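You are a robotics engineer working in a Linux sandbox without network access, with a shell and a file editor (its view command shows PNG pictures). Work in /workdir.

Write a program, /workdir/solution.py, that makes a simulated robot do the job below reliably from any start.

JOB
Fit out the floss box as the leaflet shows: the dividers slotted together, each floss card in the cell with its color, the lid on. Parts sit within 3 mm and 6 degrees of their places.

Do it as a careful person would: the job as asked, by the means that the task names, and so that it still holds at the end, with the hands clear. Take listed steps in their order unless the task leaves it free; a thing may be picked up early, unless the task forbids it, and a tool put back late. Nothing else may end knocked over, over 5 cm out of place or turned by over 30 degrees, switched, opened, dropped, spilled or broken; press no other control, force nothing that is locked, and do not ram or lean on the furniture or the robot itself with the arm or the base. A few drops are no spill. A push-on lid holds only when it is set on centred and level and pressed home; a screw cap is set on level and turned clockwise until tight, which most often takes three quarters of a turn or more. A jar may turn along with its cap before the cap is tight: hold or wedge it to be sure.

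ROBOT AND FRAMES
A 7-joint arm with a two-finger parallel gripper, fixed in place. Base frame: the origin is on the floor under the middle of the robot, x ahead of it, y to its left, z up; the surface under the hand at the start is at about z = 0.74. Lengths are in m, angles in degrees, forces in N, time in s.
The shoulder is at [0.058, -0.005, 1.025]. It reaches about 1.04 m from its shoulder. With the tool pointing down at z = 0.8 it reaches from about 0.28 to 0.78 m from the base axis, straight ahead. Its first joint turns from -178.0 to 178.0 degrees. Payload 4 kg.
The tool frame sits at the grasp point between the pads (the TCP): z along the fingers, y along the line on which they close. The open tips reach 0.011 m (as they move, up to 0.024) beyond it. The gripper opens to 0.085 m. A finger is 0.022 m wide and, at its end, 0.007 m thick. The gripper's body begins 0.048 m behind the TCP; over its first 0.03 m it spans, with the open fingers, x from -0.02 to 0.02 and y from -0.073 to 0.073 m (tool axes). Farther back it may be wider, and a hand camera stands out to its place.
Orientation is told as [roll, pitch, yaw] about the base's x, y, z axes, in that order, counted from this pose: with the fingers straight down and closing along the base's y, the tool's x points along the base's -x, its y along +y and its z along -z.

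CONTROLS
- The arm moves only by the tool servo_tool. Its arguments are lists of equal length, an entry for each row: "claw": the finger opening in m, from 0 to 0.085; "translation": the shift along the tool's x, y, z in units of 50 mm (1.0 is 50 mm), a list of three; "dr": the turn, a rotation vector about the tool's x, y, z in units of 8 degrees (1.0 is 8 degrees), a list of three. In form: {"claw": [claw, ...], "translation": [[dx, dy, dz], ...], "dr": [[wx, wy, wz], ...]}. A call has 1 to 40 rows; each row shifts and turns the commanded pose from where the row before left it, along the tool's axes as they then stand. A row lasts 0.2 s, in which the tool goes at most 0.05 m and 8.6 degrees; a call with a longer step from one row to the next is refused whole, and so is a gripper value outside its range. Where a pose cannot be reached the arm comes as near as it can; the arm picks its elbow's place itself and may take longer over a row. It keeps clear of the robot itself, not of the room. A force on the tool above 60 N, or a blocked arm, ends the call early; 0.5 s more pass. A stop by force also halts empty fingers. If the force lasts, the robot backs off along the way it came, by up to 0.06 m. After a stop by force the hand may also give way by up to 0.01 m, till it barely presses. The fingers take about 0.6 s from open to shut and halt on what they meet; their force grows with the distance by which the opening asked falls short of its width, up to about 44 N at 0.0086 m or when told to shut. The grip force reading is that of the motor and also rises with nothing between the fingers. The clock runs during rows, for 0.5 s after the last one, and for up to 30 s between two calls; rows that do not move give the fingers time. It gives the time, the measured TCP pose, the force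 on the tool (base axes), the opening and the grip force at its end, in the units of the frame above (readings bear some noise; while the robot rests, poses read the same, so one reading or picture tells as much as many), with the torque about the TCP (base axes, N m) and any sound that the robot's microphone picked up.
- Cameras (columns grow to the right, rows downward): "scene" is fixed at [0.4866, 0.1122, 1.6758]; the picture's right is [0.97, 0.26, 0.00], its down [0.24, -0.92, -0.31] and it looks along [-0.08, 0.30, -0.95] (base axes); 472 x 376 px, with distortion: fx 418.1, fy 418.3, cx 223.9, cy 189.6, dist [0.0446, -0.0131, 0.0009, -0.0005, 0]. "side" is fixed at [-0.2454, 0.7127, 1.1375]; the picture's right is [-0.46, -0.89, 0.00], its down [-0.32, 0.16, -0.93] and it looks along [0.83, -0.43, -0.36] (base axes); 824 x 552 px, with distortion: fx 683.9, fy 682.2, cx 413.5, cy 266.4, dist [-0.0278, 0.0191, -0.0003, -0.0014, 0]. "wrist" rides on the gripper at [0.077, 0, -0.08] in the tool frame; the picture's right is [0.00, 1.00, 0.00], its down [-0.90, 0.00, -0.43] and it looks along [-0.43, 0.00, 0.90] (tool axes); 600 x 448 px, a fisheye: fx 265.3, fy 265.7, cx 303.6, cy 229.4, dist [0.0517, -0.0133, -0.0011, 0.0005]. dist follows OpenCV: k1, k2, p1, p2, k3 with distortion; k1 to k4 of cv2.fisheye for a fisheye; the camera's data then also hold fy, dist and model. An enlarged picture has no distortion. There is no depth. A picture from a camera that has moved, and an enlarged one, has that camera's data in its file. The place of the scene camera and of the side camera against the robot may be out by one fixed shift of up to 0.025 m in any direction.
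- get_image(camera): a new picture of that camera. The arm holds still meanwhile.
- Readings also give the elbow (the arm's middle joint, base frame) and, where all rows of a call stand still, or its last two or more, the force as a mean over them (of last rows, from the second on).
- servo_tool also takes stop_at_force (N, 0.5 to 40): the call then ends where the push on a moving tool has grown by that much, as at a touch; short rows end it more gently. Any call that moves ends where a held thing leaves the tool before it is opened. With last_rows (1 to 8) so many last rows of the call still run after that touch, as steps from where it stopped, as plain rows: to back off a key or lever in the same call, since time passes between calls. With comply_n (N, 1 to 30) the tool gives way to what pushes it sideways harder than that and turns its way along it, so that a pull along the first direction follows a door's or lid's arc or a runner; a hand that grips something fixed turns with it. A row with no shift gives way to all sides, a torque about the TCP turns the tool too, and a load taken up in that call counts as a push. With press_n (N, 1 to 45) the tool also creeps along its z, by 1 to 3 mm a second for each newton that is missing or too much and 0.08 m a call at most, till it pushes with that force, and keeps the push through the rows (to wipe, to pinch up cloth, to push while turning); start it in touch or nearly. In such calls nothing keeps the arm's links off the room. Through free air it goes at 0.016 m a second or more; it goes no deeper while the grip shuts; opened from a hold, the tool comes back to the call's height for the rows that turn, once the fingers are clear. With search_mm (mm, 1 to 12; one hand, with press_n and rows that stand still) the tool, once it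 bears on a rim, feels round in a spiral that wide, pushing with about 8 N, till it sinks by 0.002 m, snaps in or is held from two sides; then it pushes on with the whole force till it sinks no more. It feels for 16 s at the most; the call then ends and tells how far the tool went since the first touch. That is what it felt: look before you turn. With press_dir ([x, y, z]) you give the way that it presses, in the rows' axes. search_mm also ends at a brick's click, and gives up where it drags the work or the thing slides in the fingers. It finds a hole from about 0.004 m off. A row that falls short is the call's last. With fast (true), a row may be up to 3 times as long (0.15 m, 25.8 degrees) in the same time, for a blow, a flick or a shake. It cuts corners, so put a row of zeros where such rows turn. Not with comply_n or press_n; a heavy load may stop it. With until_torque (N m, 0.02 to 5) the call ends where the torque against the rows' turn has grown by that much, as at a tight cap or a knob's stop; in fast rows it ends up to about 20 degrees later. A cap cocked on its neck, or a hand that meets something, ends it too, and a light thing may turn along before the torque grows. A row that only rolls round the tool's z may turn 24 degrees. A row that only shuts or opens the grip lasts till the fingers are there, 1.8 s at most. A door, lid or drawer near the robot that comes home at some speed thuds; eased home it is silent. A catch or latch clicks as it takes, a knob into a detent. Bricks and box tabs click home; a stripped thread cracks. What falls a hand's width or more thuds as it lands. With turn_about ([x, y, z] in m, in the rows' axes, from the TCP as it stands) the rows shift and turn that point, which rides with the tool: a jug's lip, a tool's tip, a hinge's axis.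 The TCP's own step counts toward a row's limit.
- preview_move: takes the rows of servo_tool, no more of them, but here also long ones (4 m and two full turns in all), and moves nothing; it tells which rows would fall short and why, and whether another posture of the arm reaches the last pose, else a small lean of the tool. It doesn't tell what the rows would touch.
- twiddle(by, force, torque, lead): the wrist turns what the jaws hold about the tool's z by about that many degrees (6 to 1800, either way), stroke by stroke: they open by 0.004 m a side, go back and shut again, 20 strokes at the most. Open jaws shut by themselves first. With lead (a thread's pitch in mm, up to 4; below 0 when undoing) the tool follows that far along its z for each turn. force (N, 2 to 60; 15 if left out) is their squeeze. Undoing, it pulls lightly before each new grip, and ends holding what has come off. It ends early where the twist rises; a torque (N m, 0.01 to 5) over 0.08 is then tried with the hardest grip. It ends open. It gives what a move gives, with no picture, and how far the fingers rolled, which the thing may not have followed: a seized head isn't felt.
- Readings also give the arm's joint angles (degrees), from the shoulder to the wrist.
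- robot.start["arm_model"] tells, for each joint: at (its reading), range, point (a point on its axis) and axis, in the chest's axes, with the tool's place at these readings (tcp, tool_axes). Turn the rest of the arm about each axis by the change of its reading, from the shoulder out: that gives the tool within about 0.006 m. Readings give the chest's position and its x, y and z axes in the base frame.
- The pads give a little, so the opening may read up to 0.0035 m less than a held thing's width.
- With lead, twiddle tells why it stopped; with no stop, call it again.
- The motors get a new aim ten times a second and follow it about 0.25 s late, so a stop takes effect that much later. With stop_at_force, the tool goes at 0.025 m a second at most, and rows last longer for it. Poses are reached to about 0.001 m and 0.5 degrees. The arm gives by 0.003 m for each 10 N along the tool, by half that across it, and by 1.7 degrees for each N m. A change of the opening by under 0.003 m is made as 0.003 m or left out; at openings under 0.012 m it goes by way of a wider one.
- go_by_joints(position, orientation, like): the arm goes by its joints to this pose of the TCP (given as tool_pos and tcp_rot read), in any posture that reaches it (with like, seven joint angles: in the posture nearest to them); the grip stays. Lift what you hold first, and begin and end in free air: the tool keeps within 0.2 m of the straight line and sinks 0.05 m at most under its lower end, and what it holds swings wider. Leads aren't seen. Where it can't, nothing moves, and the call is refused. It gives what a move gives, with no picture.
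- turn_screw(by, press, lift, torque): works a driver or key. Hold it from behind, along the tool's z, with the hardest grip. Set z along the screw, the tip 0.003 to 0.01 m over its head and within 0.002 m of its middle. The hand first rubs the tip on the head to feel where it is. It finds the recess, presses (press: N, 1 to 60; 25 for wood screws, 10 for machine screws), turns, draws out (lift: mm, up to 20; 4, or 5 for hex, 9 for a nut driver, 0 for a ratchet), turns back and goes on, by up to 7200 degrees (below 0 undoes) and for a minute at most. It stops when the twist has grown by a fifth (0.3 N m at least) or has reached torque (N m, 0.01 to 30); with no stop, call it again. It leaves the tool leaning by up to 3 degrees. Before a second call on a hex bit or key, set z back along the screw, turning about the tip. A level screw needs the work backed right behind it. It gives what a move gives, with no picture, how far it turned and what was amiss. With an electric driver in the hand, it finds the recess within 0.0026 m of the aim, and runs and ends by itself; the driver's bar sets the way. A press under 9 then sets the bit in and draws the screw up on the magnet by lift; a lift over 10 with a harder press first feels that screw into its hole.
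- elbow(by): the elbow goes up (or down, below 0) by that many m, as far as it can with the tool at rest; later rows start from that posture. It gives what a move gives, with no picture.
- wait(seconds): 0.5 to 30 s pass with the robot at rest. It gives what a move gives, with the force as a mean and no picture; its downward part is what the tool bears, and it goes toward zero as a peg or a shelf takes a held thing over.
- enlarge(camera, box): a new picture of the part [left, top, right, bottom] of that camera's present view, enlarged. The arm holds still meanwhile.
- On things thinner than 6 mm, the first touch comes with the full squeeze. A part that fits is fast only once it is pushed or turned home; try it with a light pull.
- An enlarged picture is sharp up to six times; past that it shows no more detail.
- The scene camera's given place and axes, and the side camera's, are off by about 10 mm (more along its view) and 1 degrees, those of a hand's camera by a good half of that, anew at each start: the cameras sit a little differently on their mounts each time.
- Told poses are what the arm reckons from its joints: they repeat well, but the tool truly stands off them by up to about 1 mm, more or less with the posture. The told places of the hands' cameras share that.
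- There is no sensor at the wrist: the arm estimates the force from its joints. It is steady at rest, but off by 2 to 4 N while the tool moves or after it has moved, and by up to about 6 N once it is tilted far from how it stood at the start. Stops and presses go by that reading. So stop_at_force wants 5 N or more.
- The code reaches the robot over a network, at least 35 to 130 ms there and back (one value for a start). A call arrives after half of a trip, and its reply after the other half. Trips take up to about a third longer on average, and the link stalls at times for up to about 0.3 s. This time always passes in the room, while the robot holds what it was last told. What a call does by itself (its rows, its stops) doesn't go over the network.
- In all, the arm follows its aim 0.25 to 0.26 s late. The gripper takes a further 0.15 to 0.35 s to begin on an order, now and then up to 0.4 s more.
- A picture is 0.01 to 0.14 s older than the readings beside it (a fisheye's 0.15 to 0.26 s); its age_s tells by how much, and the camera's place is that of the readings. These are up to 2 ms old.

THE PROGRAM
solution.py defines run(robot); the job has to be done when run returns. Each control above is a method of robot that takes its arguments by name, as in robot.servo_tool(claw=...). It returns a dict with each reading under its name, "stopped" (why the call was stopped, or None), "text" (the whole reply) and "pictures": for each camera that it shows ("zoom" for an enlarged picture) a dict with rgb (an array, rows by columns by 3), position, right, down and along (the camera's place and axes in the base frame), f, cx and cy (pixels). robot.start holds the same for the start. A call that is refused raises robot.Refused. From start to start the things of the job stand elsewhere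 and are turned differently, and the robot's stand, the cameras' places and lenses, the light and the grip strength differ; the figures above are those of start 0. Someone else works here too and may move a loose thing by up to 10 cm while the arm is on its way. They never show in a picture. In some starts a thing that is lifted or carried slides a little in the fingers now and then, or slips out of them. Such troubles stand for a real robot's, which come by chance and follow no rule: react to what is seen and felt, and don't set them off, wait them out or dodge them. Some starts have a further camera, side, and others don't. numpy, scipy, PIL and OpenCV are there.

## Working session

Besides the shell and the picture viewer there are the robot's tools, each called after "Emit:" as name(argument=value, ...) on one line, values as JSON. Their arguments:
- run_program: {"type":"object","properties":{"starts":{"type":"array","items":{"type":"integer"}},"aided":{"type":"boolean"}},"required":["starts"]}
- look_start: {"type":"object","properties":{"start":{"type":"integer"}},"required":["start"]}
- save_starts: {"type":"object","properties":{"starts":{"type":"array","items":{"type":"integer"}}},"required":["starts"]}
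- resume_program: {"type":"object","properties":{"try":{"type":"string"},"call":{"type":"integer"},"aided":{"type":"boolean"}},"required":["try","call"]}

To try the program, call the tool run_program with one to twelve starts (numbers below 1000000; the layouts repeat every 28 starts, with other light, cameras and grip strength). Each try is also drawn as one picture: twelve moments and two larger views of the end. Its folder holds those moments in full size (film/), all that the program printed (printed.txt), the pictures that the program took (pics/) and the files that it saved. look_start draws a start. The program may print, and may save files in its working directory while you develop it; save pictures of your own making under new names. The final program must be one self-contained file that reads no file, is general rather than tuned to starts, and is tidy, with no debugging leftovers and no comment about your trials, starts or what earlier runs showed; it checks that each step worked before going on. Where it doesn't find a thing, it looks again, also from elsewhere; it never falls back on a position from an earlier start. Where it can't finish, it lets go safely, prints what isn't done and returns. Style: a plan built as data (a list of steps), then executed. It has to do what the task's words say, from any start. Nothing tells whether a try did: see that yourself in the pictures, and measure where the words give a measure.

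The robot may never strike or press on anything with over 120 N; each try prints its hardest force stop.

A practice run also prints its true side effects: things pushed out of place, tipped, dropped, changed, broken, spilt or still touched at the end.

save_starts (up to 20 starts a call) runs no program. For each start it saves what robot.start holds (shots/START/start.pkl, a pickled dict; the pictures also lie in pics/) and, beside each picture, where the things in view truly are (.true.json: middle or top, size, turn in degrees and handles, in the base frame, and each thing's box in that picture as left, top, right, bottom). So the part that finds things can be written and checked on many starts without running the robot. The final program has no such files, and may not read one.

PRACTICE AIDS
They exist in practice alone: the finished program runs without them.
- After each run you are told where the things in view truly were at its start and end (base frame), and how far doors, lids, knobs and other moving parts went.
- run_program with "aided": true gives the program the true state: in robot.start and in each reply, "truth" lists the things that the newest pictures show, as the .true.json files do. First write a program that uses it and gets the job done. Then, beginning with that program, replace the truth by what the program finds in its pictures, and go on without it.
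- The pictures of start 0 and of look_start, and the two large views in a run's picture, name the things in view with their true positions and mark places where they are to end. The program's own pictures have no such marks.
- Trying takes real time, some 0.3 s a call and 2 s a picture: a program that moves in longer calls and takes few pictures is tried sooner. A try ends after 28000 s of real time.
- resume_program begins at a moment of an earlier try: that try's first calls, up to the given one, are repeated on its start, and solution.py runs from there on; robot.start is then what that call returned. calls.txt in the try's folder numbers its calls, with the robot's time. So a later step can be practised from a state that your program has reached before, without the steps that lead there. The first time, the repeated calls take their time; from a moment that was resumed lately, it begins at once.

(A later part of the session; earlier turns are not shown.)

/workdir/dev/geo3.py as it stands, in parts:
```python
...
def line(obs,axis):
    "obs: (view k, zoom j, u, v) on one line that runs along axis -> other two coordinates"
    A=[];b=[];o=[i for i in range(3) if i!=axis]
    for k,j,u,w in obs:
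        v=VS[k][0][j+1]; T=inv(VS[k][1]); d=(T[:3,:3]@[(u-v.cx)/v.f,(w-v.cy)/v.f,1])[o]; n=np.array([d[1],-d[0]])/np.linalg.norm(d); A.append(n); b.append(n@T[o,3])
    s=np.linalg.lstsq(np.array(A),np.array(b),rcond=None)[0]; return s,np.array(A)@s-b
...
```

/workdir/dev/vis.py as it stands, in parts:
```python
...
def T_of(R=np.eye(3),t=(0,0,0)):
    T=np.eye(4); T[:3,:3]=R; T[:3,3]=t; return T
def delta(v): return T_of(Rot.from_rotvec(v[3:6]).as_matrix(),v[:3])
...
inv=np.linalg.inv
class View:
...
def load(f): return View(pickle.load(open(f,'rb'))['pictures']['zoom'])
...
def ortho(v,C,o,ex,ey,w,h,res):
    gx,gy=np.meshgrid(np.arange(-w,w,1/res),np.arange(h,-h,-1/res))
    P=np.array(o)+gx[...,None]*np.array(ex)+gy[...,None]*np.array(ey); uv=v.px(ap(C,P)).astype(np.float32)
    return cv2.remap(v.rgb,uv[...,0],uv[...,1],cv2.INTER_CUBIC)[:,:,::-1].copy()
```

```bash
cd /workdir; cat > dev/g4.py <<'E'
import sys; sys.path.insert(0,'dev')
from vis import *
_,_,x=pickle.load(open('dev/geo1.pkl','rb')); X=delta(x[:6]); print(x)
ims=[]
for f in('runs/007_start0/fing0.pkl','runs/007_start0/fing20.pkl','runs/008_start0/card_w.pkl'):
    r=pickle.load(open(f,'rb')); v=View(r['pictures']['zoom']); p,R=r['pose']; T=T_of(R,p*1000)
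    N=inv(T)@v.T; print(N.round(3), (N@X).round(3))
    v.rgb=np.clip(v.rgb.astype(float)*1.8,0,255).astype(np.uint8)
    im=ortho(v,inv(v.T@X)@T,(11,0,5),(0,1,0),(0,0,1),30,35,10)
    for m in range(-30,41,5):
        cv2.line(im,(300+m*10,0),(300+m*10,8+8*(m%10==0)),(255,255,255),1); cv2.line(im,(0,400-m*10),(8+8*(m%10==0),400-m*10),(255,255,255),1)
    ims.append(im)
cv2.imwrite('dev/a.png',np.hstack(ims))
E
python3 dev/g4.py
```

```text
[ 8.97072735e+00 -7.62444973e-01  1.15321248e+01 -8.53041157e-03
  5.79689302e-03  2.55854443e-03  6.77264080e-01 -1.01641681e+00
  2.99150581e+00 -1.21247790e-03  7.76270536e-04 -2.79651394e-03
  1.03034753e+00]
[[-0.0000e+00 -9.0200e-01 -4.3100e-01  7.6227e+01]
 [ 1.0000e+00 -1.0000e-03  1.0000e-03  7.0700e-01]
 [-1.0000e-03 -4.3100e-01  9.0200e-01 -8.1034e+01]
 [ 0.0000e+00  0.0000e+00  0.0000e+00  1.0000e+00]] [[-0.0000e+00 -8.9800e-01 -4.3900e-01  7.1935e+01]
 [ 1.0000e+00 -4.0000e-03  7.0000e-03  9.6920e+00]
 [-8.0000e-03 -4.3900e-01  8.9800e-01 -7.0315e+01]
 [ 0.0000e+00  0.0000e+00  0.0000e+00  1.0000e+00]]
[[-0.0000e+00 -9.0200e-01 -4.3100e-01  7.6227e+01]
 [ 1.0000e+00 -1.0000e-03  1.0000e-03  7.0700e-01]
 [-1.0000e-03 -4.3100e-01  9.0200e-01 -8.1034e+01]
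 [ 0.0000e+00  0.0000e+00  0.0000e+00  1.0000e+00]] [[-0.0000e+00 -8.9800e-01 -4.3900e-01  7.1935e+01]
 [ 1.0000e+00 -4.0000e-03  7.0000e-03  9.6920e+00]
 [-8.0000e-03 -4.3900e-01  8.9800e-01 -7.0315e+01]
 [ 0.0000e+00  0.0000e+00  0.0000e+00  1.0000e+00]]
[[-0.0000e+00 -9.0200e-01 -4.3200e-01  7.5876e+01]
 [ 1.0000e+00 -1.0000e-03  0.0000e+00 -4.3800e-01]
 [-0.0000e+00 -4.3200e-01  9.0200e-01 -8.1167e+01]
 [ 0.0000e+00  0.0000e+00  0.0000e+00  1.0000e+00]] [[-0.0000e+00 -8.9800e-01 -4.4000e-01  7.1575e+01]
 [ 1.0000e+00 -3.0000e-03  6.0000e-03  8.5360e+00]
 [-7.0000e-03 -4.4000e-01  8.9800e-01 -7.0442e+01]
 [ 0.0000e+00  0.0000e+00  0.0000e+00  1.0000e+00]]
```

View /workdir/dev/a.png

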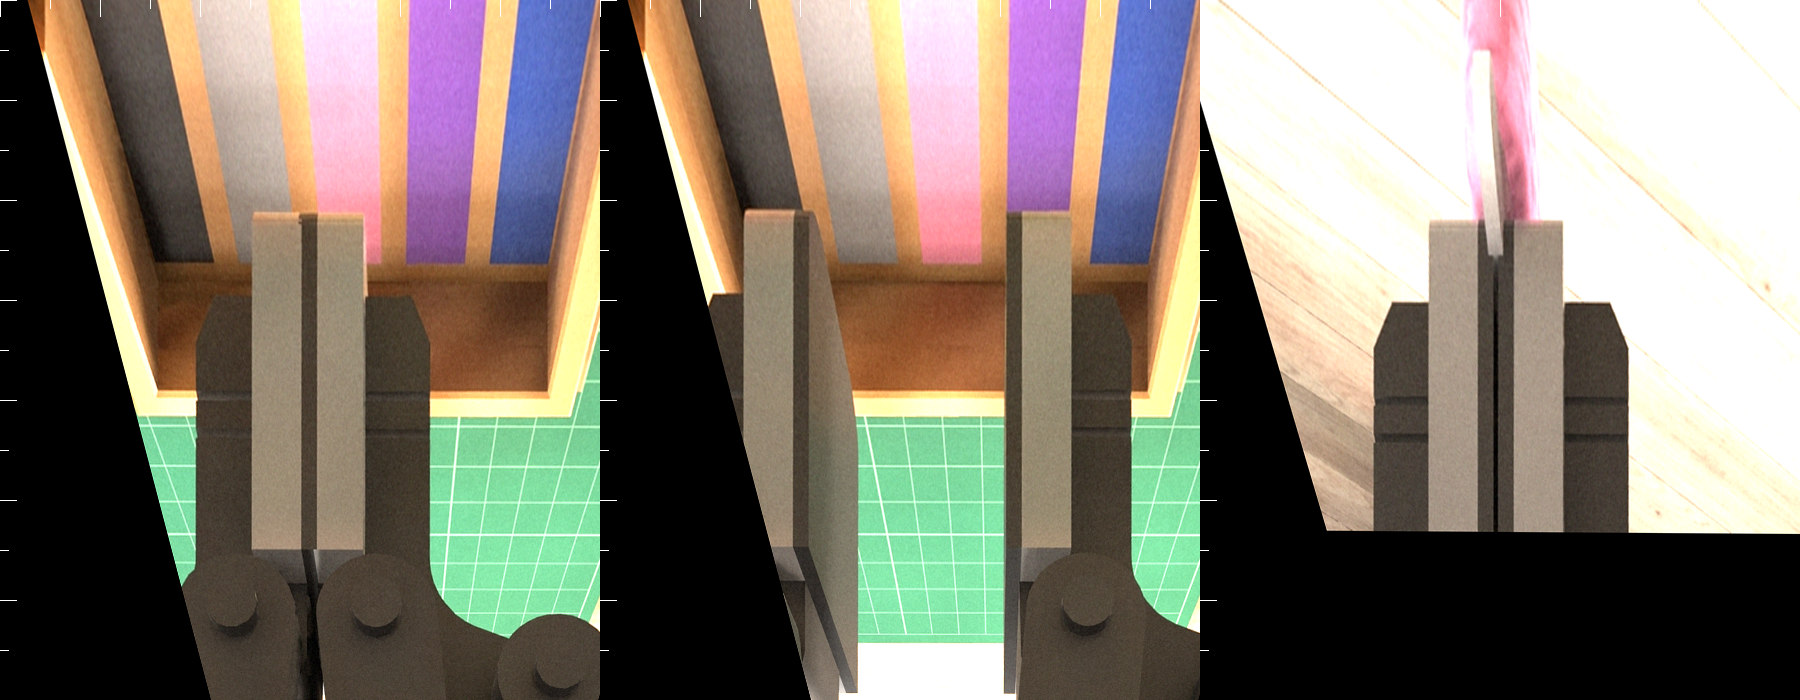

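```bash
cd /workdir; cat > dev/aided.py <<'E'
import numpy as np, cv2, pickle, math
from scipy.spatial.transform import Rotation as Rot
R0=np.diag([-1.,1.,-1.])
def rot_of(rpy): return Rot.from_euler('xyz',rpy,degrees=True).as_matrix()@R0
class Arm:
    def __init__(s,robot):
        s.r=robot; s.last=robot.start; s.claw=85; s.cp=s.p; s.ca=np.array(s.last['tcp_rot'],float); s.log=open('log.txt','w')
    @property
    def p(s): return np.array(s.last['tool_pos'],float)*1000
    @property
    def R(s): return rot_of(s.last['tcp_rot'])
    def say(s,*a): print(*a,file=s.log,flush=True)
    def move(s,p=None,a=None,claw=None,step=35,hold=0,**kw):
        p=s.cp if p is None else np.array(p,float); a=s.ca if a is None else np.array(a,float)
        if claw is not None: s.claw=claw
        n=int(max(1,np.ceil(np.linalg.norm(p-s.cp)/step),np.ceil(np.linalg.norm(a-s.ca)/8)))
        T=[];D=[];Rc=rot_of(s.ca)
        for i in range(n):
            Rn=rot_of(s.ca+(a-s.ca)*(i+1)/n)
            T.append((Rc.T@(p-s.cp)/n/50).tolist()); D.append((np.degrees(Rot.from_matrix(Rc.T@Rn).as_rotvec())/8).tolist()); Rc=Rn
        T+=[[0,0,0]]*hold; D+=[[0,0,0]]*hold
        s.last=s.r.servo_tool(claw=[s.claw/1000]*len(T),translation=T,dr=D,**kw); s.cp,s.ca=p,a
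        ea=(np.array(s.last['tcp_rot'])-a+180)%360-180
        s.say('move',np.round(p,1),np.round(a,1),'err',np.round((s.p-p),1),np.round(ea,1),s.last['wrist_force'],s.last['gripper_width'],s.last['gripper_force'],s.last['time'],s.last['stopped'] or '',s.last.get('sound',''))
        if s.last['stopped']: s.cp=s.p; s.ca=a+ea
        elif hold: s.cp=s.cp+(s.p-p)*0.5; s.ca=a+ea*0.5
        return s.last
    def zoom(s,name,box):
        r=s.r.enlarge(camera='wrist',box=box); r['pose']=(s.p,s.R); r['width']=s.last['gripper_width']
        pickle.dump(r,open(name+'.pkl','wb')); return r['truth']
def near(truth,name,p): return min((t for t in truth if t['name']==name),key=lambda t:np.linalg.norm(np.array(t['centre'])*1000-p))
def wrap(y,lo=-200): return (y-lo)%180+lo
def run(robot):
    a=Arm(robot); truth=robot.start['truth']
    a.say([ (t['name'],t['centre']) for t in truth])
    W=[190,110,420,340]
    by=lambda n:[t for t in truth if t['name']==n]
    box=by('floss box')[0]; B=np.array(box['centre'])*1000
    a.move([B[0],B[1],900],[0,0,-135],claw=16,hold=2); a.zoom('box',W)
    cards=by('floss card')
    plan=[('comb',t,0,y,24,8) for t,y in zip(by('comb strip'),(10,-10))]+[('div',t,x,0,38,6.5) for t,x in zip(by('tab divider'),(-25.5,-8.5,8.5,25.5))]
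    plan+=[('card',t,x,y,41,6.8) for t,(x,y) in zip(cards,[(-34,32.5),(-17,32.5),(0,32.5),(17,32.5),(34,32.5),(-34,-32.5),(-17,-32.5),(0,-32.5),(17,-32.5)])]
    for k,(kind,t,bx,byy,H,depth) in enumerate(plan):
        a.say('=====',k,kind)
        c=np.array(t['centre'])*1000; yaw=wrap(t['yaw']+(0 if kind=='comb' else 90)); top=750+H; z=top-depth+24
        if np.hypot(c[0]-60,c[1])>705: a.say('far'); continue
        a.move([c[0],c[1],845],[0,0,yaw],claw=16,hold=2); tr=a.zoom(f'{k}_pre',W)
        t2=near(tr,t['name'],c)
        if np.linalg.norm(np.array(t2['centre'])*1000-c)>3: a.say('EVENT part moved',t2)
        a.move([c[0],c[1],z+5],hold=1,step=15); a.move([c[0],c[1],z],hold=1); a.move(claw=0); p0=a.p; tr=a.zoom(f'{k}_grip',W)
        rel=lambda tr:(lambda t:(np.round(a.R.T@(np.array(t['centre'])*1000-a.p),1),t['yaw'],t['tilt']))(near(tr,t['name'],a.p-[0,0,30]))
        r0=rel(tr)
        zc=795+H+24-depth
        lost=False
        r=a.move([c[0],c[1],zc],step=15); lost|=bool(r['stopped'])
        def target(tr):
            box=near(tr,'floss box',B); y=np.radians(box['yaw']); q=np.array(box['centre'])[:2]*1000+np.array([[np.cos(y),-np.sin(y)],[np.sin(y),np.cos(y)]])@[bx,byy]
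            return q,wrap(box['yaw']+(0 if kind=='comb' else 90)),box
        q,yw,b1=target(tr)
        if not lost: r=a.move([q[0],q[1],zc],[0,0,yw],hold=2); lost|=bool(r['stopped'])
        tr=a.zoom(f'{k}_held',W)
        if lost: a.say('EVENT lost',kind,rel(tr),near(tr,t['name'],a.p)); a.move([a.cp[0],a.cp[1],880],claw=16); continue
        r1=rel(tr); a.say('rel',r0,r1)
        if np.linalg.norm(r1[0]-r0[0])>1.5 or r1[2]>1: a.say('EVENT slid',kind,r0,r1)
        q,yw,b2=target(tr)
        if np.linalg.norm(np.array(b2['centre'])-np.array(b1['centre']))>0.003: a.say('EVENT box moved',b1,b2)
        off=r1[0]-r0[0] if np.linalg.norm(r1[0]-r0[0])>1.5 else np.zeros(3)
        q=q-(a.R@off)[:2]; zs=748.5+H+24-depth+off[2]
        a.move([q[0],q[1],zs+28],[0,0,yw],hold=2,step=10); a.zoom(f'{k}_hover',W)
        r=a.move([q[0],q[1],zs+0.3],step=4,stop_at_force=7,hold=1)
        if r['stopped']: a.say('EVENT blocked',kind,round(a.p[2]-zs,1))
        a.move(claw=9); a.move([a.cp[0],a.cp[1],a.cp[2]+12],step=5); a.move([a.cp[0],a.cp[1],845],hold=2,step=15)
        tr=a.zoom(f'{k}_after',W); e=near(tr,t['name'],np.r_[q,765]); box=near(tr,'floss box',B); y=np.radians(box['yaw'])
        a.say('RESULT',kind,np.round(np.array([[np.cos(y),np.sin(y)],[-np.sin(y),np.cos(y)]])@(np.array(e['centre'])-box['centre'])[:2]*1000-[bx,byy],1),e['foot_top_z'],e['yaw']-box['yaw'],e['tilt'],box['centre'],box['yaw'])
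E
cp dev/aided.py solution.py
```

```text
(no output)
```

Emit:
run_program(starts=[0,1,5,7], aided=true)

```text
start 0: the program ran to its end; ended at 247 s after 228 calls; force stops 0; side effects: none; picture: runs/009_start0/film.png
truly, at the start (base frame, m): floss box middle [0.47, 0.414, 0.758], turned -45.0 degrees; comb strip middle [0.619, 0.145, 0.762], turned 45.0 degrees; comb strip middle [0.649, 0.115, 0.762], turned 45.0 degrees; tab divider middle [0.499, 0.265, 0.769], turned -45.0 degrees; tab divider middle [0.529, 0.235, 0.769], turned -45.0 degrees; tab divider middle [0.558, 0.205, 0.769], turned -45.0 degrees; tab divider middle [0.588, 0.176, 0.769], turned -45.0 degrees; floss card middle [0.337, 0.604, 0.77], turned -45.0 degrees; floss card middle [0.237, 0.569, 0.77], turned -45.0 degrees; floss card middle [0.402, 0.538, 0.77], turned -45.0 degrees; floss card middle [0.272, 0.669, 0.77], turned -45.0 degrees; floss card middle [0.302, 0.504, 0.77], turned -45.0 degrees; floss card middle [0.27, 0.536, 0.77], turned -45.0 degrees; floss card middle [0.369, 0.571, 0.77], turned -45.0 degrees; floss card middle [0.335, 0.471, 0.77], turned -45.0 degrees; floss card middle [0.304, 0.636, 0.77], turned -45.0 degrees
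truly, at the end (base frame, m): floss box middle [0.471, 0.413, 0.758], turned -45.0 degrees; comb strip middle [0.627, 0.138, 0.757], turned 45.0 degrees; comb strip middle [0.463, 0.406, 0.76], turned 135.0 degrees; tab divider middle [0.452, 0.431, 0.768], turned -45.0 degrees; tab divider middle [0.464, 0.419, 0.768], turned -44.0 degrees; tab divider middle [0.476, 0.407, 0.768], turned -45.0 degrees; tab divider middle [0.488, 0.394, 0.767], turned -45.0 degrees; floss card middle [0.468, 0.461, 0.769], turned -45.0 degrees; floss card middle [0.48, 0.45, 0.769], turned -45.0 degrees; floss card middle [0.492, 0.438, 0.769], turned -44.0 degrees; floss card middle [0.503, 0.425, 0.769], turned -45.0 degrees; floss card middle [0.518, 0.412, 0.769], turned -45.0 degrees; floss card middle [0.424, 0.415, 0.769], turned -45.0 degrees; floss card middle [0.37, 0.571, 0.77], turned -45.0 degrees; floss card middle [0.446, 0.392, 0.769], turned -45.0 degrees; floss card middle [0.46, 0.377, 0.769], turned -45.0 degrees

start 1: the program ran to its end; ended at 308 s after 242 calls; force stops 0; side effects: none; picture: runs/009_start1/film.png
truly, at the start (base frame, m): floss box middle [0.581, 0.299, 0.758], turned -136.0 degrees; comb strip middle [0.692, 0.002, 0.762], turned 44.0 degrees; comb strip middle [0.721, -0.028, 0.762], turned 44.0 degrees; tab divider middle [0.573, 0.124, 0.769], turned -46.0 degrees; tab divider middle [0.603, 0.094, 0.769], turned -46.0 degrees; tab divider middle [0.632, 0.064, 0.769], turned -46.0 degrees; tab divider middle [0.661, 0.034, 0.769], turned -46.0 degrees; floss card middle [0.408, 0.462, 0.77], turned -45.0 degrees; floss card middle [0.308, 0.427, 0.77], turned -45.0 degrees; floss card middle [0.473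, 0.397, 0.77], turned -45.0 degrees; floss card middle [0.343, 0.527, 0.77], turned -45.0 degrees; floss card middle [0.373, 0.362, 0.77], turned -45.0 degrees; floss card middle [0.34, 0.395, 0.77], turned -45.0 degrees; floss card middle [0.44, 0.43, 0.77], turned -45.0 degrees; floss card middle [0.406, 0.33, 0.77], turned -45.0 degrees; floss card middle [0.375, 0.495, 0.77], turned -45.0 degrees
truly, at the end (base frame, m): floss box middle [0.582, 0.302, 0.758], turned -135.0 degrees; comb strip middle [0.589, 0.295, 0.76], turned 45.0 degrees; comb strip middle [0.575, 0.31, 0.76], turned 45.0 degrees; tab divider middle [0.6, 0.321, 0.768], turned 45.0 degrees; tab divider middle [0.588, 0.309, 0.768], turned 45.0 degrees; tab divider middle [0.576, 0.296, 0.768], turned 45.0 degrees; tab divider middle [0.564, 0.284, 0.767], turned 45.0 degrees; floss card middle [0.631, 0.305, 0.769], turned 45.0 degrees; floss card middle [0.618, 0.294, 0.769], turned 45.0 degrees; floss card middle [0.608, 0.28, 0.769], turned 45.0 degrees; floss card middle [0.595, 0.27, 0.769], turned 45.0 degrees; floss card middle [0.581, 0.257, 0.769], turned 45.0 degrees; floss card middle [0.585, 0.351, 0.769], turned 45.0 degrees; floss card middle [0.573, 0.339, 0.769], turned 45.0 degrees; floss card middle [0.562, 0.327, 0.769], turned 45.0 degrees; floss card middle [0.547, 0.314, 0.769], turned 45.0 degrees

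start 5: the program ran to its end; ended at 277 s after 242 calls; force stops 0; side effects: none; picture: runs/009_start5/film.png
truly, at the start (base frame, m): floss box middle [0.541, 0.343, 0.758], turned -45.0 degrees; comb strip middle [0.687, 0.07, 0.762], turned 44.0 degrees; comb strip middle [0.717, 0.04, 0.762], turned 44.0 degrees; tab divider middle [0.568, 0.191, 0.769], turned -46.0 degrees; tab divider middle [0.597, 0.161, 0.769], turned -46.0 degrees; tab divider middle [0.627, 0.131, 0.769], turned -46.0 degrees; tab divider middle [0.656, 0.101, 0.769], turned -46.0 degrees; floss card middle [0.408, 0.533, 0.77], turned -45.0 degrees; floss card middle [0.308, 0.498, 0.77], turned -45.0 degrees; floss card middle [0.473, 0.468, 0.77], turned -45.0 degrees; floss card middle [0.343, 0.598, 0.77], turned -45.0 degrees; floss card middle [0.373, 0.433, 0.77], turned -45.0 degrees; floss card middle [0.34, 0.466, 0.77], turned -45.0 degrees; floss card middle [0.44, 0.5, 0.77], turned -45.0 degrees; floss card middle [0.406, 0.401, 0.77], turned -45.0 degrees; floss card middle [0.375, 0.565, 0.77], turned -45.0 degrees
truly, at the end (base frame, m): floss box middle [0.54, 0.343, 0.758], turned -45.0 degrees; comb strip middle [0.548, 0.35, 0.76], turned 135.0 degrees; comb strip middle [0.533, 0.336, 0.76], turned 135.0 degrees; tab divider middle [0.522, 0.361, 0.767], turned -45.0 degrees; tab divider middle [0.534, 0.349, 0.767], turned -45.0 degrees; tab divider middle [0.547, 0.337, 0.767], turned -45.0 degrees; tab divider middle [0.559, 0.324, 0.767], turned -45.0 degrees; floss card middle [0.537, 0.391, 0.769], turned -45.0 degrees; floss card middle [0.551, 0.378, 0.769], turned -45.0 degrees; floss card middle [0.565, 0.363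, 0.769], turned -45.0 degrees; floss card middle [0.577, 0.352, 0.769], turned -45.0 degrees; floss card middle [0.588, 0.342, 0.769], turned -45.0 degrees; floss card middle [0.493, 0.344, 0.769], turned -45.0 degrees; floss card middle [0.503, 0.333, 0.769], turned -45.0 degrees; floss card middle [0.515, 0.321, 0.769], turned -45.0 degrees; floss card middle [0.528, 0.31, 0.769], turned -45.0 degrees

start 7: the program ran to its end; ended at 283 s after 242 calls; force stops 0; side effects: none; picture: runs/009_start7/film.png
truly, at the start (base frame, m): floss box middle [0.435, 0.378, 0.758], turned -45.0 degrees; comb strip middle [0.584, 0.109, 0.762], turned 45.0 degrees; comb strip middle [0.613, 0.08, 0.762], turned 45.0 degrees; tab divider middle [0.464, 0.229, 0.769], turned -45.0 degrees; tab divider middle [0.493, 0.2, 0.769], turned -45.0 degrees; tab divider middle [0.523, 0.17, 0.769], turned -45.0 degrees; tab divider middle [0.553, 0.14, 0.769], turned -45.0 degrees; floss card middle [0.302, 0.571, 0.77], turned -45.0 degrees; floss card middle [0.202, 0.536, 0.77], turned -45.0 degrees; floss card middle [0.367, 0.506, 0.77], turned -45.0 degrees; floss card middle [0.237, 0.636, 0.77], turned -45.0 degrees; floss card middle [0.267, 0.471, 0.77], turned -45.0 degrees; floss card middle [0.234, 0.504, 0.77], turned -45.0 degrees; floss card middle [0.334, 0.538, 0.77], turned -45.0 degrees; floss card middle [0.299, 0.439, 0.77], turned -45.0 degrees; floss card middle [0.269, 0.603, 0.77], turned -45.0 degrees
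truly, at the end (base frame, m): floss box middle [0.435, 0.378, 0.758], turned -45.0 degrees; comb strip middle [0.441, 0.386, 0.76], turned 135.0 degrees; comb strip middle [0.427, 0.372, 0.76], turned 135.0 degrees; tab divider middle [0.416, 0.397, 0.768], turned -45.0 degrees; tab divider middle [0.428, 0.385, 0.768], turned -45.0 degrees; tab divider middle [0.44, 0.372, 0.768], turned -44.0 degrees; tab divider middle [0.453, 0.361, 0.767], turned -45.0 degrees; floss card middle [0.432, 0.427, 0.769], turned -45.0 degrees; floss card middle [0.443, 0.415, 0.769], turned -45.0 degrees; floss card middle [0.455, 0.403, 0.769], turned -45.0 degrees; floss card middle [0.467, 0.391, 0.769], turned -45.0 degrees; floss card middle [0.48, 0.379, 0.769], turned -45.0 degrees; floss card middle [0.386, 0.381, 0.769], turned -45.0 degrees; floss card middle [0.398, 0.37, 0.769], turned -45.0 degrees; floss card middle [0.41, 0.357, 0.769], turned -45.0 degrees; floss card middle [0.425, 0.344, 0.769], turned -45.0 degrees
```

```bash
cd /workdir; for s in 0 1 5 7; do echo "## $s"; grep -E '^(EVENT|RESULT)' runs/009_start$s/log.txt | cut -c1-260 | sed 's/  */ /g'; done; grep -A14 '===== 0' runs/009_start0/log.txt | cut -c1-200 | sed 's/  */ /g';  grep -A8 '===== 12' runs/009_start0/log.txt | cut -c1-200 | sed 's/  */ /g'; du -sh runs; df -h . | tail -1
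```

```text
## 0
EVENT lost comb (array([ 0.1, 10.7, 78. ]), 45.0, 117) {'name': 'comb strip', 'centre': [0.627, 0.138, 0.757], 'size': [0.085, 0.004, 0.024], 'yaw': 45.0, 'tilt': 117, 'foot_top_z': [0.75, 0.764]}
RESULT comb [-0. 0.1] [0.748, 0.772] 180.0 0 [0.471, 0.413, 0.758] -45.0
RESULT div [ 0.8 -0.7] [0.748, 0.786] 0.0 0 [0.471, 0.413, 0.758] -45.0
RESULT div [0. 0.] [0.748, 0.786] -1.0 0 [0.471, 0.413, 0.758] -45.0
RESULT div [-0.7 0.7] [0.748, 0.786] 0.0 0 [0.471, 0.413, 0.758] -45.0
RESULT div [-0. -1.4] [0.748, 0.786] 0.0 0 [0.471, 0.413, 0.758] -45.0
RESULT card [0.1 0. ] [0.748, 0.789] 0.0 0 [0.471, 0.413, 0.758] -45.0
RESULT card [0. 0.] [0.748, 0.789] 0.0 0 [0.471, 0.413, 0.758] -45.0
RESULT card [0. 0.] [0.748, 0.789] 0.0 0 [0.471, 0.413, 0.758] -45.0
RESULT card [-0. -1.4] [0.748, 0.789] 0.0 0 [0.471, 0.413, 0.758] -45.0
RESULT card [-0.1 0. ] [0.748, 0.789] 0.0 0 [0.471, 0.413, 0.758] -45.0
RESULT card [-0.6 0.7] [0.748, 0.789] 0.0 0 [0.471, 0.413, 0.758] -45.0
EVENT lost card (array([ 0.7, 0.1, 82.8]), -45.0, 2) {'name': 'floss card', 'centre': [0.37, 0.571, 0.771], 'size': [0.008, 0.038, 0.041], 'yaw': -45.0, 'tilt': 2, 'foot_top_z': [0.75, 0.791]}
RESULT card [-2.8 -0. ] [0.748, 0.79] 0.0 8 [0.471, 0.413, 0.758] -45.0
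RESULT card [ 0.7 -0.7] [0.748, 0.789] 0.0 0 [0.471, 0.413, 0.758] -45.0
## 1
RESULT comb [ 0. -0.1] [0.748, 0.772] 180.0 0 [0.581, 0.3, 0.758] -135.0
RESULT comb [-0. 0.1] [0.748, 0.772] 180.0 0 [0.581, 0.301, 0.758] -135.0
EVENT slid div (array([ 0.8, -0.2, 36.6]), -46.0, 2) (array([ 0.8, 0.7, 36.8]), 45.0, 2)
RESULT div [-0.7 -0.7] [0.748, 0.787] 180.0 1 [0.581, 0.301, 0.758] -135.0
EVENT slid div (array([-0.8, -0.6, 36.2]), -46.0, 0) (array([-0.2, 0.5, 39.6]), 45.0, 0)
EVENT blocked div 16.5
RESULT div [0. 0.] [0.748, 0.787] 180.0 4 [0.581, 0.301, 0.758] -135.0
RESULT div [-0. -0.] [0.748, 0.787] 180.0 1 [0.581, 0.301, 0.758] -135.0
RESULT div [-0. -0.] [0.748, 0.786] 180.0 0 [0.582, 0.302, 0.758] -135.0
EVENT slid card (array([-0.5, -0.6, 37.7]), -45.0, 1) (array([ 0.7, 0.5, 37.8]), 45.0, 0)
RESULT card [0.1 0. ] [0.748, 0.789] 180.0 0 [0.582, 0.302, 0.758] -135.0
EVENT slid card (array([ 0.4, -0.8, 37.2]), -45.0, 0) (array([ 0.8, 1. , 37.4]), 45.0, 0)
RESULT card [ 0.7 -0.7] [0.748, 0.789] 180.0 0 [0.582, 0.302, 0.758] -135.0
EVENT slid card (array([-0.9, -0.6, 37.3]), -45.0, 1) (array([ 0.1, 1. , 37.8]), 45.0, 0)
RESULT card [0.7 0.7] [0.748, 0.789] 180.0 0 [0.582, 0.302, 0.758] -135.0
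RESULT card [-0.7 -0.7] [0.748, 0.789] 180.0 0 [0.582, 0.302, 0.758] -135.0
RESULT card [-1.5 -1.4] [0.748, 0.789] 180.0 0 [0.582, 0.302, 0.758] -135.0
EVENT slid card (array([-0.4, -0.3, 36. ]), -45.0, 1) (array([ 1. , 0.7, 36.1]), 45.0, 0)
RESULT card [ 0.1 -0. ] [0.748, 0.789] 180.0 0 [0.582, 0.302, 0.758] -135.0
RESULT card [-0.7 -0.7] [0.748, 0.789] 180.0 0 [0.582, 0.302, 0.758] -135.0
EVENT slid card (array([-0.8, -0.5, 37. ]), -45.0, 1) (array([ 0.5, 0.7, 37.5]), 45.0, 0)
RESULT card [0.7 0.7] [0.748, 0.789] 180.0 0 [0.582, 0.302, 0.758] -135.0
RESULT card [-0.7 -0.7] [0.748, 0.789] 180.0 0 [0.582, 0.302, 0.758] -135.0
## 5
RESULT comb [ 0. -0.1] [0.748, 0.772] 180.0 0 [0.541, 0.343, 0.758] -45.0
EVENT slid comb (array([ 0.1, 0.2, 27.8]), 44.0, 3) (array([-0.6, -0.5, 27.3]), 135.0, 2)
RESULT comb [0.7 0.8] [0.748, 0.772] 180.0 0 [0.54, 0.342, 0.758] -45.0
RESULT div [ 0. -0.] [0.748, 0.786] 0.0 0 [0.54, 0.343, 0.758] -45.0
RESULT div [ 0. -0.] [0.748, 0.787] 0.0 1 [0.54, 0.343, 0.758] -45.0
RESULT div [0.7 0.7] [0.748, 0.787] 0.0 1 [0.54, 0.343, 0.758] -45.0
RESULT div [0.7 0.7] [0.748, 0.786] 0.0 0 [0.54, 0.343, 0.758] -45.0
RESULT card [ 0.8 -0.7] [0.748, 0.789] 0.0 0 [0.54, 0.343, 0.758] -45.0
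RESULT card [0.7 0.7] [0.748, 0.789] 0.0 0 [0.54, 0.343, 0.758] -45.0
RESULT card [-0. 0.] [0.748, 0.789] 0.0 0 [0.54, 0.343, 0.758] -45.0
RESULT card [-0. 0.] [0.748, 0.789] 0.0 0 [0.54, 0.343, 0.758] -45.0
RESULT card [0.6 0.7] [0.748, 0.789] 0.0 0 [0.54, 0.343, 0.758] -45.0
EVENT slid card (array([-0.4, -0.1, 37.2]), -45.0, 1) (array([-0.5, 1. , 38.3]), -45.0, 1)
RESULT card [ 0.1 -0. ] [0.748, 0.789] 0.0 0 [0.54, 0.343, 0.758] -45.0
RESULT card [ 0.7 -0.7] [0.748, 0.789] 0.0 0 [0.54, 0.343, 0.758] -45.0
RESULT card [ 0.7 -0.7] [0.748, 0.789] 0.0 0 [0.54, 0.343, 0.758] -45.0
RESULT card [-2.2 0.7] [0.748, 0.79] 0.0 6 [0.54, 0.343, 0.758] -45.0
## 7
RESULT comb [ 0. -0.1] [0.748, 0.772] 180.0 0 [0.435, 0.378, 0.758] -45.0
RESULT comb [-0. 0.1] [0.748, 0.772] 180.0 0 [0.435, 0.379, 0.758] -45.0
RESULT div [0. 0.] [0.748, 0.786] 0.0 0 [0.435, 0.379, 0.758] -45.0
RESULT div [0. 0.] [0.748, 0.786] 0.0 0 [0.434, 0.378, 0.758] -45.0
RESULT div [-0. -0.] [0.748, 0.787] 0.0 1 [0.434, 0.378, 0.758] -45.0
RESULT div [-0.8 0.7] [0.748, 0.786] 0.0 0 [0.435, 0.378, 0.758] -45.0
RESULT card [0.8 0.7] [0.748, 0.789] 0.0 0 [0.434, 0.378, 0.758] -45.0
RESULT card [-0.7 0.7] [0.748, 0.789] 0.0 0 [0.434, 0.378, 0.758] -45.0
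RESULT card [-2.8 0. ] [0.748, 0.79] 0.0 8 [0.434, 0.378, 0.758] -45.0
RESULT card [-0. -1.4] [0.748, 0.789] 0.0 0 [0.435, 0.378, 0.758] -45.0
RESULT card [-2.9 0. ] [0.748, 0.79] 0.0 7 [0.435, 0.378, 0.758] -45.0
RESULT card [ 0.1 -0. ] [0.748, 0.789] 0.0 0 [0.435, 0.378, 0.758] -45.0
RESULT card [0. 1.4] [0.748, 0.789] 0.0 0 [0.435, 0.378, 0.758] -45.0
RESULT card [-2.8 -0. ] [0.748, 0.79] 0.0 8 [0.435, 0.378, 0.758] -45.0
RESULT card [-0. 1.4] [0.748, 0.789] 0.0 0 [0.435, 0.378, 0.758] -45.0
===== 0 comb
move [619. 145. 845.] [ 0. 0. -135.] err [-0.4 0.6 0. ] [0. 0.1 0. ] [-2.1, 0.5, 1.1] 0.0156 0.2 7.2 
move [619. 145. 795.] [ 0. 0. -135.] err [ 0. -0.1 -0.8] [0. 0.1 0. ] [0.1, 0.2, 1.4] 0.0156 0.0 8.9 
move [619. 145. 790.] [ 0.00e+00 1.00e-01 -1.35e+02] err [-0.2 0. 0.3] [0. 0. 0.] [0.1, 1.0, 1.2] 0.0156 0.0 9.8 
move [618.9 145. 790.2] [ 0.00e+00 1.00e-01 -1.35e+02] err [-0. 0. 0.4] [0. 0. 0.] [0.2, 1.0, 1.6] 0.0041 39.7 11.2 
move [619. 145. 835.] [ 0.00e+00 1.00e-01 -1.35e+02] err [0.3 0.4 0. ] [0. 0. 0.] [-0.6, -0.6, -0.1] 0.0 36.1 12.5 stopped in row 3: the held thing left the tool; the commanded pose is now the measur
EVENT lost comb (array([ 0.1, 10.7, 78. ]), 45.0, 117) {'name': 'comb strip', 'centre': [0.627, 0.138, 0.757], 'size': [0.085, 0.004, 0.024], 'yaw': 45.0, 'tilt': 117, 'foot_top_z': [0.75, 0.764]}
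move [619.3 145.4 880. ] [ 0.00e+00 1.00e-01 -1.35e+02] err [-0.2 -0.8 -0.3] [0. 0. 0.] [-1.6, -1.2, 1.0] 0.016 0.0 13.5 
===== 1 comb
move [649. 115. 845.] [ 0. 0. -135.] err [-0.1 -0.3 0.3] [0. 0.1 0. ] [-0.1, -0.2, -0.9] 0.016 0.0 14.9 
move [649. 115. 795.] [ 0. 0. -135.] err [-0.7 -0.7 -0.7] [0. 0.1 0. ] [0.8, -1.6, 1.7] 0.016 0.1 16.5 
move [649. 115. 790.] [ 0.00e+00 1.00e-01 -1.35e+02] err [-0.2 0.5 0.5] [0. 0. 0.] [-1.0, -0.8, 1.8] 0.016 0.1 17.5 
move [648.9 115.2 790.2] [ 0.00e+00 1.00e-01 -1.35e+02] err [-0.1 0.2 0.2] [0. 0. 0.] [-1.4, -0.9, 1.8] 0.0041 41.0 18.6 
move [649. 115. 835.] [ 0.00e+00 1.00e-01 -1.35e+02] err [ 0.3 -0.4 0.3] [0. 0. 0.] [0.2, 1.2, 0.4] 0.0041 40.2 19.9 
move [462.9 406.9 835. ] [ 0. 0. -45.] err [ 0.5 -0.3 -0.1] [ 0. -0.1 -0.2] [-0.6, -1.5, 1.0] 0.0041 40.4 23.3 
===== 12 card
move [369. 571. 845.] [ 0. 0. -135.] err [-0.3 -0.3 -0.2] [0. 0. 0.1] [-1.0, -2.6, 0.3] 0.016 0.1 206.8 
move [369. 571. 813.2] [ 0. 0. -135.] err [0.1 0.3 0. ] [0. 0. 0.] [-0.6, 0.0, 2.9] 0.016 0.1 208.3 
move [369. 571. 808.2] [ 0. 0. -134.9] err [0.2 0.5 0.4] [0. 0. 0.] [0.9, -0.5, 2.0] 0.016 0.1 209.2 
move [369.1 571.2 808.4] [ 0. 0. -134.9] err [0.3 0.1 0.3] [0. 0. 0.] [0.8, -0.8, 2.4] 0.0015 36.8 210.6 
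move [369. 571. 853.2] [ 0. 0. -134.9] err [ 0.3 -0.5 0.6] [0. 0.1 0. ] [-0.3, 0.0, 0.3] 0.0 34.9 211.8 stopped in row 3: the held thing left the tool; the commanded pose is now the measure
EVENT lost card (array([ 0.7, 0.1, 82.8]), -45.0, 2) {'name': 'floss card', 'centre': [0.37, 0.571, 0.771], 'size': [0.008, 0.038, 0.041], 'yaw': -45.0, 'tilt': 2, 'foot_top_z': [0.75, 0.791]}
move [369.3 570.5 880. ] [ 0.000e+00 1.000e-01 -1.349e+02] err [ 0.1 -0.4 -0.1] [ 0. -0.1 0. ] [-2.0, -0.8, 2.2] 0.016 0.1 213.2 
===== 13 card
624M	runs
/dev/vda        252G  2.3G   79G   3% /
```

```bash
cd /workdir; sed '/^def run/,$d' dev/aided.py > dev/arm.py; cat dev/arm.py > solution.py; cat >> solution.py <<'E'
def run(robot):
    a=Arm(robot); truth=robot.start['truth']
    by=lambda n:[t for t in truth if t['name']==n]
    B=np.array(by('floss box')[0]['centre'])*1000
    plan=[('div',t,38,28) for t in by('tab divider')]+[('comb',t,24,16) for t in by('comb strip')]
    gone=set()
    for rep in range(3):
      for k,(kind,t,H,depth) in enumerate(plan):
        if k in gone: continue
        a.say('=====',k,kind)
        c=np.array(t['centre'])*1000; yaw=wrap(t['yaw']+(0 if kind=='comb' else 90)); z=750+H-depth+24
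        a.move([c[0],c[1],845],[0,0,yaw],claw=14,hold=2)
        if k==0 and rep==0: a.zoom('pre',[100,50,500,400])
        a.move([c[0],c[1],z+5],hold=1,step=15); a.move([c[0],c[1],z],hold=1); r=a.move(claw=0)
        rel=lambda tr:(lambda t:(np.round(a.R.T@(np.array(t['centre'])*1000-a.p),1),t['tilt']))(near(tr,t['name'],a.p-[0,0,30]))
        r0=rel(r['truth']); t0=r['time']; rs=r0
        for j,(p,st) in enumerate([([c[0],c[1],z+45],15),([B[0],B[1],z+45],35),([c[0],c[1],z+45],35),([c[0],c[1],z+15],15)]):
            r=a.move(p,step=st,hold=1); r1=rel(r['truth'])
            if r['stopped']: a.say('EVENT lost',rep,k,kind,'leg',j,round(r['time']-t0,1),r['time'],r0,r1); gone.add(k); break
            if np.linalg.norm(r1[0]-r0[0])>1.6 or abs(r1[1]-r0[1])>1: a.say('EVENT slid',rep,k,kind,'leg',j,round(r['time']-t0,1),r['time'],r0,r1); r0=r1
        else:
            off=r0[0]-rs[0]
            if np.linalg.norm(off)<1.6: off*=0
            q=np.array([c[0],c[1],z])-a.R@off
            a.move(q+[0,0,9],hold=1)
            r=a.move(q+[0,0,0.5],step=4,stop_at_force=7)
            if r['stopped']: gone.add(k); a.say('blocked')
            a.say('DONE')
        a.move(claw=14); a.move([a.cp[0],a.cp[1],845],step=15)
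E
```

```text
(no output)
```

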